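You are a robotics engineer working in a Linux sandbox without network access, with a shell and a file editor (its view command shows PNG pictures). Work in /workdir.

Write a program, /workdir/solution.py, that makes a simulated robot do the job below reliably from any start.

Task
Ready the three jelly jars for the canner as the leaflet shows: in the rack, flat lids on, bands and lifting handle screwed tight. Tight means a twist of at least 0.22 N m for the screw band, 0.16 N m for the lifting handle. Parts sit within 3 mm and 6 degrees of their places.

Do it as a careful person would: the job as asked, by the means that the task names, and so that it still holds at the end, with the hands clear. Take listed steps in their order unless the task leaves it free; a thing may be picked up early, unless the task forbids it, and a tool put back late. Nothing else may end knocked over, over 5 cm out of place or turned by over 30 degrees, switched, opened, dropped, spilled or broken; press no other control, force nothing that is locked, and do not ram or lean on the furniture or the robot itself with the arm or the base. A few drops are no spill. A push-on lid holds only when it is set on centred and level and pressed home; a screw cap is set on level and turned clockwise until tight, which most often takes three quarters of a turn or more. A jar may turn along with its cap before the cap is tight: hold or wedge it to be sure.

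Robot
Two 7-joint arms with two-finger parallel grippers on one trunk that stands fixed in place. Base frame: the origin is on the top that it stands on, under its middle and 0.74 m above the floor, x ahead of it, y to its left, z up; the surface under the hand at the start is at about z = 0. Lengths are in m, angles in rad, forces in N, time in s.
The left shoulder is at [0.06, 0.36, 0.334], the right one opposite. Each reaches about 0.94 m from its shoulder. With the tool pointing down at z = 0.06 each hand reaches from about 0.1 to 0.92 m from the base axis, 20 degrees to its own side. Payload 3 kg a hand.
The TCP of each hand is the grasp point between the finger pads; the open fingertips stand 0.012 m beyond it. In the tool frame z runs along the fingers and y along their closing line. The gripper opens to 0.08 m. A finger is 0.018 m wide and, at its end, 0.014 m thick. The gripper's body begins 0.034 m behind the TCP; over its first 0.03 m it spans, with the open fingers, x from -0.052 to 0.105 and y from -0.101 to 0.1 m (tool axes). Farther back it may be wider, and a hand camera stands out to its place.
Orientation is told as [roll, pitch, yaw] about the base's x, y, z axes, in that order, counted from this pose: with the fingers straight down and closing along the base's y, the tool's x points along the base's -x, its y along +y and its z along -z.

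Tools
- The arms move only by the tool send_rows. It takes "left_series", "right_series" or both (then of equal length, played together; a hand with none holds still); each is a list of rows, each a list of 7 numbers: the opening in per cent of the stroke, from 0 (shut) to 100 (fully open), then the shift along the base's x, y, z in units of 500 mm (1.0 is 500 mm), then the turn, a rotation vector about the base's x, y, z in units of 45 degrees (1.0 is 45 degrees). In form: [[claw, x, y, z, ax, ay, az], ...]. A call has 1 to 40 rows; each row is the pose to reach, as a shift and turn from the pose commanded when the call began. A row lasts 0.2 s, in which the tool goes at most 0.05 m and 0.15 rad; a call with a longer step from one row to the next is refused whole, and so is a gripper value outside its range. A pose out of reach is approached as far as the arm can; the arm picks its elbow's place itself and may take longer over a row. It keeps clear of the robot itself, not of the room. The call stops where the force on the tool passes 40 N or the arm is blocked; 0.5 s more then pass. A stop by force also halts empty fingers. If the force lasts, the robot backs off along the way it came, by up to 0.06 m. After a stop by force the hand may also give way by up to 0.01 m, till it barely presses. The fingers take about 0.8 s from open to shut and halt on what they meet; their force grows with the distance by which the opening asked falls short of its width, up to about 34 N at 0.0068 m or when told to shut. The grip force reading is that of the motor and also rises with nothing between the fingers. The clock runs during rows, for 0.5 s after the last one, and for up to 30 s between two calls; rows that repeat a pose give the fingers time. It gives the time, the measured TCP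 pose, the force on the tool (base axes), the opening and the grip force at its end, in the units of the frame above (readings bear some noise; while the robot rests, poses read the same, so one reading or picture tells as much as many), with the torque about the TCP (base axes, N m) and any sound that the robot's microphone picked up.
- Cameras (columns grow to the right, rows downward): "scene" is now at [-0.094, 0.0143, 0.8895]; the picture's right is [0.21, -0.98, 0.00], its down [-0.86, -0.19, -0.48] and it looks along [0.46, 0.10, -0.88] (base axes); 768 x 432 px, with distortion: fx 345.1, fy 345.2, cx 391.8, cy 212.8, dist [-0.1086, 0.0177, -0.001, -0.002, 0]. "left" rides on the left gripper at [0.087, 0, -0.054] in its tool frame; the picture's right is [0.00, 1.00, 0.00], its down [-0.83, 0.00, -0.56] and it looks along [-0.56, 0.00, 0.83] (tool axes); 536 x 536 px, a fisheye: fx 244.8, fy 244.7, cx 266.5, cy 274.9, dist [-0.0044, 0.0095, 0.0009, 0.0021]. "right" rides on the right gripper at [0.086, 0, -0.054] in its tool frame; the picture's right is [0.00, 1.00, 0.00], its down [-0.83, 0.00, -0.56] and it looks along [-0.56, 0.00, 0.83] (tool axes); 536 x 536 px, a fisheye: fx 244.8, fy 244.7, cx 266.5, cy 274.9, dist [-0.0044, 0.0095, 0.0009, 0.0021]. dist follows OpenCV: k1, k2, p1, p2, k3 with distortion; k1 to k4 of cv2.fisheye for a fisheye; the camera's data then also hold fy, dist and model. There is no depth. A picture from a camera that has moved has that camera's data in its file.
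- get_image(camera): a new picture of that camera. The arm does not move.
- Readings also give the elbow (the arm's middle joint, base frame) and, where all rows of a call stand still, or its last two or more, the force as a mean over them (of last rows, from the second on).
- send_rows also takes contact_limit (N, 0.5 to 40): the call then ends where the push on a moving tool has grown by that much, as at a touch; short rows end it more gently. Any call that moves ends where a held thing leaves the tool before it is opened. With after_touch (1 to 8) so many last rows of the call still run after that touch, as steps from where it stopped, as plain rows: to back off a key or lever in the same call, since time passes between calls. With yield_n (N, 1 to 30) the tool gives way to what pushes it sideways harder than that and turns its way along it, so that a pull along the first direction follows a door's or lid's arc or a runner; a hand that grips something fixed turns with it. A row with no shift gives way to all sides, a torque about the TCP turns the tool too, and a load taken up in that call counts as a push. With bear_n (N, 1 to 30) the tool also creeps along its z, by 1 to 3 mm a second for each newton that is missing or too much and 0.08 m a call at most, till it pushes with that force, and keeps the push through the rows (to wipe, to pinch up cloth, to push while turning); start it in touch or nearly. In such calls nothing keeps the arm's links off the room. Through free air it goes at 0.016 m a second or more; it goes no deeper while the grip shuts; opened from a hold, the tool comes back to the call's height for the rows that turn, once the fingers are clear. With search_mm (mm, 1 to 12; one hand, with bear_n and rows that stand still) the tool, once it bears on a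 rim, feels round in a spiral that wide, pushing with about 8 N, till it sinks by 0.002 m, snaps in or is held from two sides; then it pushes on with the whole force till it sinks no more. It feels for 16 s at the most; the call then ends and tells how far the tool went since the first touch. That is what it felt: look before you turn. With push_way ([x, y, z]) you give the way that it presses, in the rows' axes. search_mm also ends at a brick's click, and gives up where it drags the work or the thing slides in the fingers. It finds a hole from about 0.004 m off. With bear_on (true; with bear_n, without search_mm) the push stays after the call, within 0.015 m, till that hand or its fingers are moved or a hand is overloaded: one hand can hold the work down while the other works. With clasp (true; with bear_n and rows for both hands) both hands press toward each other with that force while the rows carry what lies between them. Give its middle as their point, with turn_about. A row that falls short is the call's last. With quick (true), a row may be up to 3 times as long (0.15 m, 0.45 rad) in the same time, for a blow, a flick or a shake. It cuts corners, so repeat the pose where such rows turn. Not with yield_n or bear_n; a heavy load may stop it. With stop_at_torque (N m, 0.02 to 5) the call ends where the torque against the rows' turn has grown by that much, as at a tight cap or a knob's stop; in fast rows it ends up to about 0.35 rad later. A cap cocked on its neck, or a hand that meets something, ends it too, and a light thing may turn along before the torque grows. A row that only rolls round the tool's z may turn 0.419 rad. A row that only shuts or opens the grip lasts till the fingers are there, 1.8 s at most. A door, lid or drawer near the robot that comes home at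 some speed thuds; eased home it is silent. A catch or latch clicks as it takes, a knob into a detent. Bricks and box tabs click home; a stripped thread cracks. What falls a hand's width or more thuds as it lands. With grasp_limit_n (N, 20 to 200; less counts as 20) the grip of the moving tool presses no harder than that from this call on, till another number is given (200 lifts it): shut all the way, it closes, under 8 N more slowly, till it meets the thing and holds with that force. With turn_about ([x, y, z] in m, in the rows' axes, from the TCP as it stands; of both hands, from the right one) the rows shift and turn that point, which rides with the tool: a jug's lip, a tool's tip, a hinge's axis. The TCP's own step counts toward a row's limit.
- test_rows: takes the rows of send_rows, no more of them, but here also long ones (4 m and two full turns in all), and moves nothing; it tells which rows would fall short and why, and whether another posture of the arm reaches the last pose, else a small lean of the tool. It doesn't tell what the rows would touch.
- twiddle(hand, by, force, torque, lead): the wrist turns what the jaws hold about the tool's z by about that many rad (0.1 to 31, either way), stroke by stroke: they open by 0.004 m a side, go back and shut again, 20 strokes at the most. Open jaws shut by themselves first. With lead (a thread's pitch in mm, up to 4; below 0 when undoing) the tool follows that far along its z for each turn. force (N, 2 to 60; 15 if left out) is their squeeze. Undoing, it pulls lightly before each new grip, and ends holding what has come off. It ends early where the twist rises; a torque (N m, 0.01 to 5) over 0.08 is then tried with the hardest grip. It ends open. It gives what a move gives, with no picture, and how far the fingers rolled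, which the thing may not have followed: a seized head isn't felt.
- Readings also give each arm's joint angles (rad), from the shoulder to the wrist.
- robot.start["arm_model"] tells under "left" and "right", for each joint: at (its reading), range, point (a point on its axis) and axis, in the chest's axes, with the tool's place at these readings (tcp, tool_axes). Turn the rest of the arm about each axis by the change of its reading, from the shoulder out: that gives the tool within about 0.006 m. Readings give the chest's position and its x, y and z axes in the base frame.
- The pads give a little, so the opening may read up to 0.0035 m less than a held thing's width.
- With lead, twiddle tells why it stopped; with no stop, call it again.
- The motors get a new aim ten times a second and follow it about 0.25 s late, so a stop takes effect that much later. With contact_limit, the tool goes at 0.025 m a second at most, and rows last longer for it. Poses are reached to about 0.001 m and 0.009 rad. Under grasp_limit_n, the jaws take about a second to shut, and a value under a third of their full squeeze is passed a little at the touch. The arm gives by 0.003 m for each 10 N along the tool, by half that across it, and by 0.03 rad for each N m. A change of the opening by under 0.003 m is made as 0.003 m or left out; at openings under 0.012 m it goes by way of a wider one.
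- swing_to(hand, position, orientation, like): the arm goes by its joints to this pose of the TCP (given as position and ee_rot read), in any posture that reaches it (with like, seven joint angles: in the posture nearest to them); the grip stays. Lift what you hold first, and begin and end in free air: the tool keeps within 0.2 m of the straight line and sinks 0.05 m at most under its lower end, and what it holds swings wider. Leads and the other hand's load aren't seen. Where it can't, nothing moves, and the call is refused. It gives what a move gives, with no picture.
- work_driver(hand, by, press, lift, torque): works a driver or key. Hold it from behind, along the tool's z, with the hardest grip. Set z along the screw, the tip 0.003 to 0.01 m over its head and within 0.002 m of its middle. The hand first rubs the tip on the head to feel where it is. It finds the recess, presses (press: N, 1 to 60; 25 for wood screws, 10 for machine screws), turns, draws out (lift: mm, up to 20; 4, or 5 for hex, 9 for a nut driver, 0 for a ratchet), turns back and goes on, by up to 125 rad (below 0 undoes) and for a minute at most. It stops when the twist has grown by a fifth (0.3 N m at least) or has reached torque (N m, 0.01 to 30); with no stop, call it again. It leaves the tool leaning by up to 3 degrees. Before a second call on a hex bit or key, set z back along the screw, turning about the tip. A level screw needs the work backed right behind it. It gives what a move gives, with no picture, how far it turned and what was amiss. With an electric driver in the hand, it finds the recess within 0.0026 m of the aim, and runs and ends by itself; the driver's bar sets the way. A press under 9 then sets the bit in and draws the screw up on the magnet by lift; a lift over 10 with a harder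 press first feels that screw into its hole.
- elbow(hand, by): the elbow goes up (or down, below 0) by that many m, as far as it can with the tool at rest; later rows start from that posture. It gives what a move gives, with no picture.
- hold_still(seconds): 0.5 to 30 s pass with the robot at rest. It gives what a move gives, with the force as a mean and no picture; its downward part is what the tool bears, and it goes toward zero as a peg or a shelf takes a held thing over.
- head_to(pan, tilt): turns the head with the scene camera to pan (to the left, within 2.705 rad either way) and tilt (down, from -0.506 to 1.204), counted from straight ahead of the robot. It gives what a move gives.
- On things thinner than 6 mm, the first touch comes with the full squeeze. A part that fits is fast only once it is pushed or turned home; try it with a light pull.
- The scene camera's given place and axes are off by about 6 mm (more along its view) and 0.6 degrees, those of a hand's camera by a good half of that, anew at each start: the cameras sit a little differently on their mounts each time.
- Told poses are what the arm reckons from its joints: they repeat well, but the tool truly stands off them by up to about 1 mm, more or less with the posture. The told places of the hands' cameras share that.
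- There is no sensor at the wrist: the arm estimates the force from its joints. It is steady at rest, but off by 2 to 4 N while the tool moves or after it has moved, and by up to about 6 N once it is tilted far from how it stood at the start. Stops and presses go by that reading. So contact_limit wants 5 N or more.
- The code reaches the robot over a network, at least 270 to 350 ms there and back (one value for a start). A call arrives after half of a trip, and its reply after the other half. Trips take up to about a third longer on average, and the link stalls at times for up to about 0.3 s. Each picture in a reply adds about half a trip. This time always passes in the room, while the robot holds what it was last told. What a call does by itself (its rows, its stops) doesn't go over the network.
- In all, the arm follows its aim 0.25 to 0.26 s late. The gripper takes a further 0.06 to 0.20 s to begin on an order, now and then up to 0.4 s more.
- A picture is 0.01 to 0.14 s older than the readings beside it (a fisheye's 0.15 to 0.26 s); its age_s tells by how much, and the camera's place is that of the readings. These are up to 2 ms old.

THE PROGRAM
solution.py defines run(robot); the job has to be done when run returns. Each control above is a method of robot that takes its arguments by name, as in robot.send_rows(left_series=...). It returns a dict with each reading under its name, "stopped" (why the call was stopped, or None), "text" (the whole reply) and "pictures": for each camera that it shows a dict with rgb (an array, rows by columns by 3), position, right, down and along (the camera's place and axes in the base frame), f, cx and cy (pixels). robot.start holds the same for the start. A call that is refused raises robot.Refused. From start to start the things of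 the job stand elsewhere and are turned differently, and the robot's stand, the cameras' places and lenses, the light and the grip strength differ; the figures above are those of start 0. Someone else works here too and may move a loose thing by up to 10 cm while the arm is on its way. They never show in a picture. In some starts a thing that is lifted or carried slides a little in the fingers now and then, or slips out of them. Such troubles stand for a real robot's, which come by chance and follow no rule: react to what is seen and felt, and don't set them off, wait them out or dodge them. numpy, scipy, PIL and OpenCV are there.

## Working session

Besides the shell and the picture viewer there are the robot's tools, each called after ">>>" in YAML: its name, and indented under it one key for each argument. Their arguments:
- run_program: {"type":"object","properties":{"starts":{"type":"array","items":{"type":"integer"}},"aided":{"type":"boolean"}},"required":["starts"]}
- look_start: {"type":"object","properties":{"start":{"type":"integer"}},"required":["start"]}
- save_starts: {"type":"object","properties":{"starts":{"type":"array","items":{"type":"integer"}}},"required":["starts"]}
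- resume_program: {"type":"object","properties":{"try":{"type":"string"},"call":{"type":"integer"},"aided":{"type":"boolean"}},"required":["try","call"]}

Start 0 reads:
clock: 0.0
left_position: [0.5529, 0.1133, 0.3212]
left_ee_rot: [0.0, -0.002, 0.0]
left_force: [0.0, 0.0, 0.0]
left_ft_torque: [0.0, 0.0, 0.0]
left_grip_width: 0.0801
left_grip_force: 0.1
left_joint angles: [0.374, 0.021, 0.093, 2.073, -0.003, 1.047, 0.466]
left_elbow: [0.14, 0.3211, 0.648]
right_position: [0.5731, -0.3602, 0.2406]
right_ee_rot: [0.0, 0.0, 0.0]
right_force: [0.0, 0.0, 0.0]
right_ft_torque: [0.0, 0.0, 0.0]
right_grip_width: 0.0801
right_grip_force: 0.1
right_joint angles: [0.024, 0.016, -0.024, 2.304, 0.0, 0.822, 0.0]
right_elbow: [0.148, -0.3601, 0.6491]
chest position: [-0.0001, 0.0001, 0.3341]
chest axes: [[1.0, 0.0, 0.0], [0.0, 1.0, 0.0], [0.0, 0.0, 1.0]]
head pan, tilt: [0.213, 1.075]
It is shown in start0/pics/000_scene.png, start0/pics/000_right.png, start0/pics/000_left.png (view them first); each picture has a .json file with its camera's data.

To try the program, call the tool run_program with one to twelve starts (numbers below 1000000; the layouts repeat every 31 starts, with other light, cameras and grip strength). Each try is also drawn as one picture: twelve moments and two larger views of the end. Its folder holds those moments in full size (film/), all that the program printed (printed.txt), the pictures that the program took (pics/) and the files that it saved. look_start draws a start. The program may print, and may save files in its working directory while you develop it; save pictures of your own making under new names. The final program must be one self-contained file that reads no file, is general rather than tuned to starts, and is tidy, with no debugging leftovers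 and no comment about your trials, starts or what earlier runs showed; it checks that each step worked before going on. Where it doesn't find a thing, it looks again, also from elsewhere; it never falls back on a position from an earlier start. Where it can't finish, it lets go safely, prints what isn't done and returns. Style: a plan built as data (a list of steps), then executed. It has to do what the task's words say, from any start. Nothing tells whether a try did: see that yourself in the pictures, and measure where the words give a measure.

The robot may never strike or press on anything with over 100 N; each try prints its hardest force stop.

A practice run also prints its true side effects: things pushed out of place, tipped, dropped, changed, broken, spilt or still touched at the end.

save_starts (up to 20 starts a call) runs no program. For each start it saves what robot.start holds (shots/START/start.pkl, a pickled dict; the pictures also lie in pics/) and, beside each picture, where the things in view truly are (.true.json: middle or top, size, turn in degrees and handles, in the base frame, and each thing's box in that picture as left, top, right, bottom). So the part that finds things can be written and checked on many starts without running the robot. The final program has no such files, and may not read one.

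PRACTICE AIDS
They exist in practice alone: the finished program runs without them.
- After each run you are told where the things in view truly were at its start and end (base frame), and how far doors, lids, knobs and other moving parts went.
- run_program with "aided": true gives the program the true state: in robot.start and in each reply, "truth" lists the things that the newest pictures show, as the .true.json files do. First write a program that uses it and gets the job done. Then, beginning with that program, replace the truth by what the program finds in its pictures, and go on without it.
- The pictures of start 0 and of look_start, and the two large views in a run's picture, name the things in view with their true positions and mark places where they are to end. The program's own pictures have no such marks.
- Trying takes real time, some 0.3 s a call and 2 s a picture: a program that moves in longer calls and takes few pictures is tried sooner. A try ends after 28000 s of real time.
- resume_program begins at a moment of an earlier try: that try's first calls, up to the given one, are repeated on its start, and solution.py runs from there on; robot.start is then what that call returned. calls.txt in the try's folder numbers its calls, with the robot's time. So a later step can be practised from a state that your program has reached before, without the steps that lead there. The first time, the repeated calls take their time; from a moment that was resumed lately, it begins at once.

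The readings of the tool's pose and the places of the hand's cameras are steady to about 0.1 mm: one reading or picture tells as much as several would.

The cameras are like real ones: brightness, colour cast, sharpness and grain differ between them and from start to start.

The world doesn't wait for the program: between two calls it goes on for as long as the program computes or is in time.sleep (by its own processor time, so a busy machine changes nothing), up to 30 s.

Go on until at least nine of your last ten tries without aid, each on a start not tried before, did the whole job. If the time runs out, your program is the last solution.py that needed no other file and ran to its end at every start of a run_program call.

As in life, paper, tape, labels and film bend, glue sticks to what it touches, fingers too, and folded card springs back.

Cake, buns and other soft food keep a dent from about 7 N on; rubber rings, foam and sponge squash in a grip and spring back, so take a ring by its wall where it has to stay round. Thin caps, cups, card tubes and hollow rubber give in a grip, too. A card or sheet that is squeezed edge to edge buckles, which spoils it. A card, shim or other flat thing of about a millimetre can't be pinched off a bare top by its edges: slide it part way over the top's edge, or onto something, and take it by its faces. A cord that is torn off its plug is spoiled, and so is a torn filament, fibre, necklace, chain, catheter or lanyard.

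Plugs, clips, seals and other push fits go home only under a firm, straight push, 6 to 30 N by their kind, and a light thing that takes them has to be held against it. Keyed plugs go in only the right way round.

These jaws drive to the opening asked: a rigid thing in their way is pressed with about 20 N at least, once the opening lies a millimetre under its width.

```bash
cd /workdir; ls -laR . | head -50; cat start0/pics/*.json; nproc; free -g; python3 -c "import cv2, scipy, numpy; print(cv2.__version__, scipy.__version__, numpy.__version__)"
```

```text
.:
total 16
drwxr-xr-x  4 agent agent 4096 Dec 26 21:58 .
drwxr-xr-x 22 root  root  4096 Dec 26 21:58 ..
drwxr-xr-x  2 agent agent 4096 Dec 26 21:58 pics
drwxr-xr-x  3 agent agent 4096 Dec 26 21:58 start0

./pics:
total 8
drwxr-xr-x 2 agent agent 4096 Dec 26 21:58 .
drwxr-xr-x 4 agent agent 4096 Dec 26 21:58 ..

./start0:
total 12
drwxr-xr-x 3 agent agent 4096 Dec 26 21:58 .
drwxr-xr-x 4 agent agent 4096 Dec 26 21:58 ..
drwxr-xr-x 2 agent agent 4096 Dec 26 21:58 pics

./start0/pics:
total 1216
drwxr-xr-x 2 agent agent   4096 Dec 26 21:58 .
drwxr-xr-x 3 agent agent   4096 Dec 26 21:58 ..
-rw-r--r-- 1 agent agent    270 Jan  1  1970 000_left.json
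-rw-r--r-- 1 agent agent 371785 Jan  1  1970 000_left.png
-rw-r--r-- 1 agent agent    272 Jan  1  1970 000_right.json
-rw-r--r-- 1 agent agent 387744 Jan  1  1970 000_right.png
-rw-r--r-- 1 agent agent    275 Jan  1  1970 000_scene.json
-rw-r--r-- 1 agent agent 459639 Jan  1  1970 000_scene.png
{"position": [0.4666, 0.1122, 0.3754], "right": [-0.0006, 1.0, -0.0004], "down": [0.8255, 0.0008, 0.5644], "along": [0.5644, -0.0, -0.8255], "f": 244.8, "cx": 266.5, "cy": 274.9, "fy": 244.7, "dist": [-0.0044, 0.0095, 0.0009, 0.0021], "model": "fisheye", "age_s": 0.212}{"position": [0.4855, -0.3607, 0.294], "right": [-0.0015, 1.0, -0.0008], "down": [0.8267, 0.0017, 0.5626], "along": [0.5626, 0.0002, -0.8267], "f": 244.8, "cx": 266.5, "cy": 274.9, "fy": 244.7, "dist": [-0.0044, 0.0095, 0.0009, 0.0021], "model": "fisheye", "age_s": 0.234}{"position": [-0.094, 0.0143, 0.8895], "right": [0.2118, -0.9773, 0.0], "down": [-0.8599, -0.1863, -0.4752], "along": [0.4644, 0.1006, -0.8799], "f": 345.1, "cx": 391.8, "cy": 212.8, "fy": 345.2, "dist": [-0.1086, 0.0177, -0.001, -0.002, 0], "model": "radial", "age_s": 0.05}2
               total        used        free      shared  buff/cache   available
Mem:               3           0           3           0           0           3
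Swap:              0           0           0
4.12.0 1.16.1 2.3.5
```

View /workdir/start0/pics/000_scene.png

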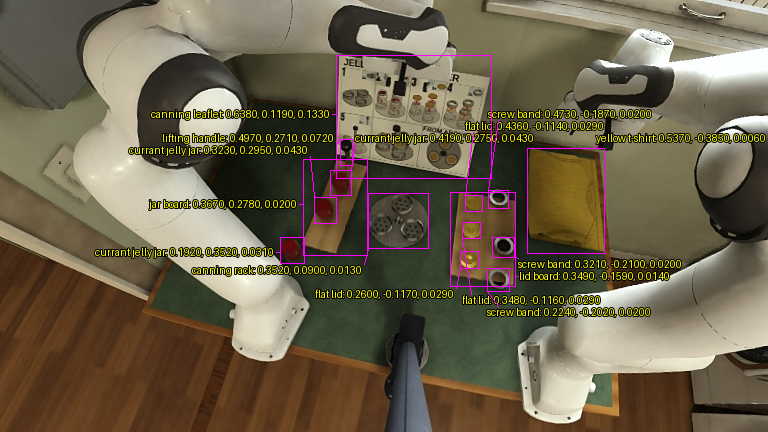

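View /workdir/start0/pics/000_left.png

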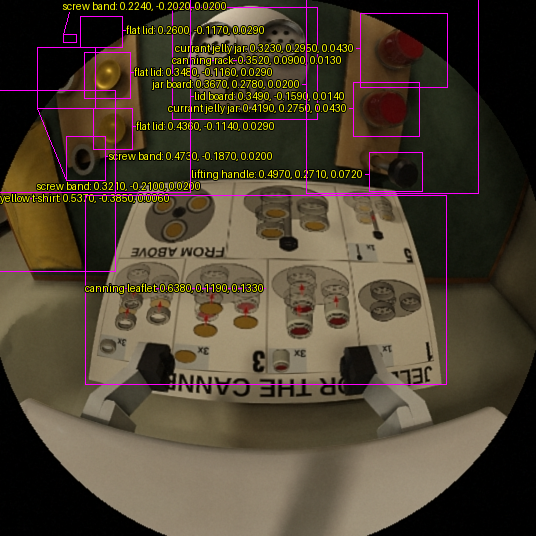

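View /workdir/start0/pics/000_right.png

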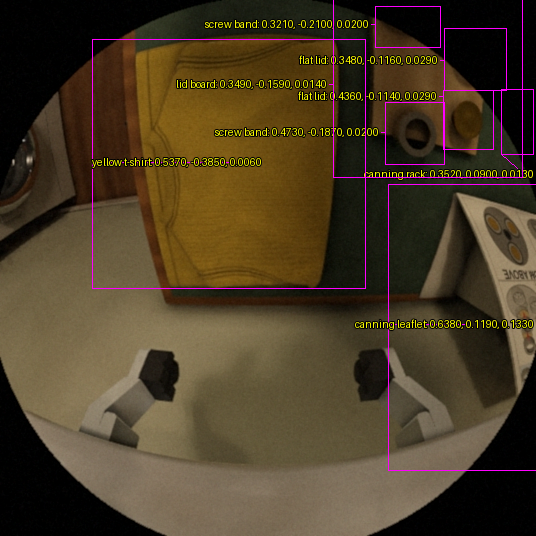

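>>> save_starts:
  starts: [0,1,2,3,4,5,6,7,8,9,10,11,12,13,14,15,16,17,18,19]

```text
shots/0: start.pkl, pics/000_scene.true.json, pics/000_right.true.json, pics/000_left.true.json
shots/1: start.pkl, pics/000_scene.true.json, pics/000_right.true.json, pics/000_left.true.json
shots/2: start.pkl, pics/000_scene.true.json, pics/000_right.true.json, pics/000_left.true.json
shots/3: start.pkl, pics/000_scene.true.json, pics/000_right.true.json, pics/000_left.true.json
shots/4: start.pkl, pics/000_scene.true.json, pics/000_right.true.json, pics/000_left.true.json
shots/5: start.pkl, pics/000_scene.true.json, pics/000_right.true.json, pics/000_left.true.json
shots/6: start.pkl, pics/000_scene.true.json, pics/000_right.true.json, pics/000_left.true.json
shots/7: start.pkl, pics/000_scene.true.json, pics/000_right.true.json, pics/000_left.true.json
shots/8: start.pkl, pics/000_scene.true.json, pics/000_right.true.json, pics/000_left.true.json
shots/9: start.pkl, pics/000_scene.true.json, pics/000_right.true.json, pics/000_left.true.json
shots/10: start.pkl, pics/000_scene.true.json, pics/000_right.true.json, pics/000_left.true.json
shots/11: start.pkl, pics/000_scene.true.json, pics/000_right.true.json, pics/000_left.true.json
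shots/12: start.pkl, pics/000_scene.true.json, pics/000_right.true.json, pics/000_left.true.json
shots/13: start.pkl, pics/000_scene.true.json, pics/000_right.true.json, pics/000_left.true.json
shots/14: start.pkl, pics/000_scene.true.json, pics/000_right.true.json, pics/000_left.true.json
shots/15: start.pkl, pics/000_scene.true.json, pics/000_right.true.json, pics/000_left.true.json
shots/16: start.pkl, pics/000_scene.true.json, pics/000_right.true.json, pics/000_left.true.json
shots/17: start.pkl, pics/000_scene.true.json, pics/000_right.true.json, pics/000_left.true.json
shots/18: start.pkl, pics/000_scene.true.json, pics/000_right.true.json, pics/000_left.true.json
shots/19: start.pkl, pics/000_scene.true.json, pics/000_right.true.json, pics/000_left.true.json
```

```bash
cd /workdir; ls -R shots/0; cat shots/0/pics/000_scene.true.json; echo; python3 -c "
import pickle
s=pickle.load(open('shots/0/start.pkl','rb'))
for k,v in s.items():
    if k=='pictures':
        for c,p in v.items(): print(c,{a:(b.shape if a=='rgb' else b) for a,b in p.items()})
    else: print(k,':',v)
"
```

```text
shots/0:
pics
start.pkl

shots/0/pics:
000_left.json
000_left.png
000_left.true.json
000_right.json
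000_right.png
000_right.true.json
000_scene.json
000_scene.png
000_scene.true.json
{"time_s": 0.0, "things": [{"name": "canning rack", "centre": [0.352, 0.09, 0.013], "size": [0.172, 0.172, 0.026], "yaw": -90.0, "tilt": 0, "foot_top_z": [0.0, 0.026], "box": [368, 193, 428, 248]}, {"name": "currant jelly jar", "centre": [0.192, 0.352, 0.031], "size": [0.054, 0.054, 0.062], "yaw": -110.0, "tilt": 0, "foot_top_z": [0.0, 0.062], "box": [280, 237, 304, 263]}, {"name": "flat lid", "centre": [0.26, -0.117, 0.029], "size": [0.049, 0.049, 0.005], "yaw": -89.0, "tilt": 0, "foot_top_z": [0.027, 0.032], "box": [460, 251, 478, 268]}, {"name": "currant jelly jar", "centre": [0.323, 0.295, 0.043], "size": [0.054, 0.054, 0.062], "yaw": -170.0, "tilt": 0, "foot_top_z": [0.012, 0.074], "box": [314, 197, 336, 223]}, {"name": "flat lid", "centre": [0.348, -0.116, 0.029], "size": [0.049, 0.049, 0.005], "yaw": -89.0, "tilt": 0, "foot_top_z": [0.027, 0.032], "box": [462, 222, 480, 238]}, {"name": "currant jelly jar", "centre": [0.419, 0.275, 0.043], "size": [0.054, 0.054, 0.062], "yaw": -93.0, "tilt": 0, "foot_top_z": [0.012, 0.074], "box": [330, 170, 351, 195]}, {"name": "flat lid", "centre": [0.436, -0.114, 0.029], "size": [0.049, 0.049, 0.005], "yaw": -89.0, "tilt": 0, "foot_top_z": [0.027, 0.032], "box": [465, 195, 482, 211]}, {"name": "lifting handle", "centre": [0.497, 0.271, 0.072], "size": [0.034, 0.032, 0.12], "yaw": -93.0, "tilt": 0, "foot_top_z": [0.012, 0.132], "box": [340, 139, 352, 165]}, {"name": "screw band", "centre": [0.224, -0.202, 0.02], "size": [0.056, 0.056, 0.015], "yaw": -104.0, "tilt": 0, "foot_top_z": [0.012, 0.027], "box": [487, 268, 509, 291]}, {"name": "screw band", "centre": [0.321, -0.21, 0.02], "size": [0.056, 0.056, 0.015], "yaw": 9.0, "tilt": 0, "foot_top_z":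 [0.012, 0.027], "box": [492, 237, 514, 257]}, {"name": "screw band", "centre": [0.473, -0.187, 0.02], "size": [0.056, 0.056, 0.015], "yaw": 169.0, "tilt": 0, "foot_top_z": [0.012, 0.027], "box": [488, 190, 508, 208]}, {"name": "yellow t-shirt", "centre": [0.537, -0.385, 0.006], "corners": [[0.7, -0.292, 0.003], [0.375, -0.289, 0.009], [0.371, -0.509, 0.002], [0.703, -0.509, 0.002]], "top_z": 0.019, "own_corners": [[0.371, -0.509, 0.002], [0.703, -0.509, 0.002], [0.605, -0.406, 0.005], [0.468, -0.401, 0.005]], "lies_open": 0.51, "neck": [0.537, -0.485, 0.006], "box": [527, 148, 604, 253]}, {"name": "canning leaflet", "centre": [0.638, 0.119, 0.133], "size": [0.42, 0.193, 0.265], "yaw": -91.0, "tilt": 0, "foot_top_z": [0.0, 0.265], "box": [336, 55, 491, 178]}, {"name": "lid board", "centre": [0.349, -0.159, 0.014], "size": [0.17, 0.26, 0.027], "yaw": -89.0, "tilt": 0, "foot_top_z": [0.0, 0.027], "box": [450, 192, 515, 286]}, {"name": "jar board", "centre": [0.367, 0.278, 0.02], "size": [0.1, 0.3, 0.04], "yaw": -93.0, "tilt": 0, "foot_top_z": [0.0, 0.04], "box": [303, 159, 367, 255]}]}
stopped : None
text : clock: 0.0
left_position: [0.5529, 0.1133, 0.3212]
left_ee_rot: [0.0, -0.002, 0.0]
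left_force: [0.0, 0.0, 0.0]
left_ft_torque: [0.0, 0.0, 0.0]
left_grip_width: 0.0801
left_grip_force: 0.1
left_joint angles: [0.374, 0.021, 0.093, 2.073, -0.003, 1.047, 0.466]
left_elbow: [0.14, 0.3211, 0.648]
right_position: [0.5731, -0.3602, 0.2406]
right_ee_rot: [0.0, 0.0, 0.0]
right_force: [0.0, 0.0, 0.0]
right_ft_torque: [0.0, 0.0, 0.0]
right_grip_width: 0.0801
right_grip_force: 0.1
right_joint angles: [0.024, 0.016, -0.024, 2.304, 0.0, 0.822, 0.0]
right_elbow: [0.148, -0.3601, 0.6491]
chest position: [-0.0001, 0.0001, 0.3341]
chest axes: [[1.0, 0.0, 0.0], [0.0, 1.0, 0.0], [0.0, 0.0, 1.0]]
head pan, tilt: [0.213, 1.075]
clock : 0.0
left_position : [0.5529, 0.1133, 0.3212]
left_ee_rot : [0.0, -0.002, 0.0]
left_force : [0.0, 0.0, 0.0]
left_ft_torque : [0.0, 0.0, 0.0]
left_grip_width : 0.0801
left_grip_force : 0.1
left_joint angles : [0.374, 0.021, 0.093, 2.073, -0.003, 1.047, 0.466]
left_elbow : [0.14, 0.3211, 0.648]
right_position : [0.5731, -0.3602, 0.2406]
right_ee_rot : [0.0, 0.0, 0.0]
right_force : [0.0, 0.0, 0.0]
right_ft_torque : [0.0, 0.0, 0.0]
right_grip_width : 0.0801
right_grip_force : 0.1
right_joint angles : [0.024, 0.016, -0.024, 2.304, 0.0, 0.822, 0.0]
right_elbow : [0.148, -0.3601, 0.6491]
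chest position : [-0.0001, 0.0001, 0.3341]
chest axes : [[1.0, 0.0, 0.0], [0.0, 1.0, 0.0], [0.0, 0.0, 1.0]]
head pan, tilt : [0.213, 1.075]
scene {'position': array([-0.094 ,  0.0143,  0.8895]), 'right': array([ 0.2118, -0.9773,  0.    ]), 'down': array([-0.8599, -0.1863, -0.4752]), 'along': array([ 0.4644,  0.1006, -0.8799]), 'f': 345.1, 'cx': 391.8, 'cy': 212.8, 'fy': 345.2, 'dist': array([-0.1086,  0.0177, -0.001 , -0.002 ,  0.    ]), 'model': 'radial', 'age_s': 0.05, 'rgb': (432, 768, 3)}
right {'position': array([ 0.4855, -0.3607,  0.294 ]), 'right': array([-1.5e-03,  1.0e+00, -8.0e-04]), 'down': array([0.8267, 0.0017, 0.5626]), 'along': array([ 5.626e-01,  2.000e-04, -8.267e-01]), 'f': 244.8, 'cx': 266.5, 'cy': 274.9, 'fy': 244.7, 'dist': array([-0.0044,  0.0095,  0.0009,  0.0021]), 'model': 'fisheye', 'age_s': 0.234, 'rgb': (536, 536, 3)}
left {'position': array([0.4666, 0.1122, 0.3754]), 'right': array([-6.e-04,  1.e+00, -4.e-04]), 'down': array([8.255e-01, 8.000e-04, 5.644e-01]), 'along': array([ 0.5644, -0.    , -0.8255]), 'f': 244.8, 'cx': 266.5, 'cy': 274.9, 'fy': 244.7, 'dist': array([-0.0044,  0.0095,  0.0009,  0.0021]), 'model': 'fisheye', 'age_s': 0.212, 'rgb': (536, 536, 3)}
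arm_model : {'left': {'at': [0.37298, 0.02059, 0.0918, 2.07275, -0.00332, 1.0472, 0.46583], 'range': [[-2.86234, 2.86234], [-1.72788, 1.72788], [-2.86234, 2.86234], [0.10472, 3.03687], [-2.86234, 2.86234], [-0.57596, 3.12414], [-3.64774, 2.07694]], 'point': [[0.06, 0.36, 0.0], [0.06, 0.36, 0.0], [0.0661, 0.3576, 0.316], [0.1398, 0.3206, 0.3143], [0.4739, 0.1528, 0.1942], [0.4739, 0.1528, 0.1942], [0.5527, 0.1132, 0.0873]], 'axis': [[0.0, 0.0, -1.0], [0.3644, 0.9312, 0.0], [-0.0192, 0.0075, -0.9998], [0.4483, 0.8939, -0.0019], [-0.7742, 0.3894, 0.499], [0.4498, 0.8931, 0.001], [-0.0016, -0.0004, 1.0]], 'slides': [False, False, False, False, False, False, False], 'tcp': [0.5529, 0.1133, -0.0127], 'tool_axes': [[-1.0, 0.0008, -0.0016], [0.0008, 1.0, 0.0004], [0.0016, 0.0004, -1.0]]}, 'right': {'at': [0.02478, 0.01658, -0.02496, 2.30314, 0.0007, 0.8224, -0.00052], 'range': [[-2.86234, 2.86234], [-1.72788, 1.72788], [-2.86234, 2.86234], [0.10472, 3.03687], [-2.86234, 2.86234], [-0.57596, 3.12414], [-3.64774, 2.07694]], 'point': [[0.06, -0.36, 0.0], [0.06, -0.36, 0.0], [0.0652, -0.3599, 0.316], [0.1477, -0.3599, 0.3146], [0.4852, -0.36, 0.1136], [0.4852, -0.36, 0.1136], [0.5731, -0.3601, 0.0066]], 'axis': [[0.0, 0.0, 1.0], [-0.0248, 0.9997, 0.0], [0.0166, 0.0004, 0.9999], [0.0002, 1.0, -0.0004], [0.7325, -0.0004, -0.6808], [0.0006, 1.0, 0.0], [-0.0005, 0.0, -1.0]], 'slides': [False, False, False, False, False, False, False], 'tcp': [0.573, -0.3601, -0.0934], 'tool_axes': [[-1.0, 0.0, 0.0005], [0.0, 1.0, 0.0], [-0.0005, 0.0, -1.0]]}}
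```

>>> save_starts:
  starts: [20,21,22,23,24,25,26,27,28,29,30]

```text
shots/20: start.pkl, pics/000_scene.true.json, pics/000_right.true.json, pics/000_left.true.json
shots/21: start.pkl, pics/000_scene.true.json, pics/000_right.true.json, pics/000_left.true.json
shots/22: start.pkl, pics/000_scene.true.json, pics/000_right.true.json, pics/000_left.true.json
shots/23: start.pkl, pics/000_scene.true.json, pics/000_right.true.json, pics/000_left.true.json
shots/24: start.pkl, pics/000_scene.true.json, pics/000_right.true.json, pics/000_left.true.json
shots/25: start.pkl, pics/000_scene.true.json, pics/000_right.true.json, pics/000_left.true.json
shots/26: start.pkl, pics/000_scene.true.json, pics/000_right.true.json, pics/000_left.true.json
shots/27: start.pkl, pics/000_scene.true.json, pics/000_right.true.json, pics/000_left.true.json
shots/28: start.pkl, pics/000_scene.true.json, pics/000_right.true.json, pics/000_left.true.json
shots/29: start.pkl, pics/000_scene.true.json, pics/000_right.true.json, pics/000_left.true.json
shots/30: start.pkl, pics/000_scene.true.json, pics/000_right.true.json, pics/000_left.true.json
```

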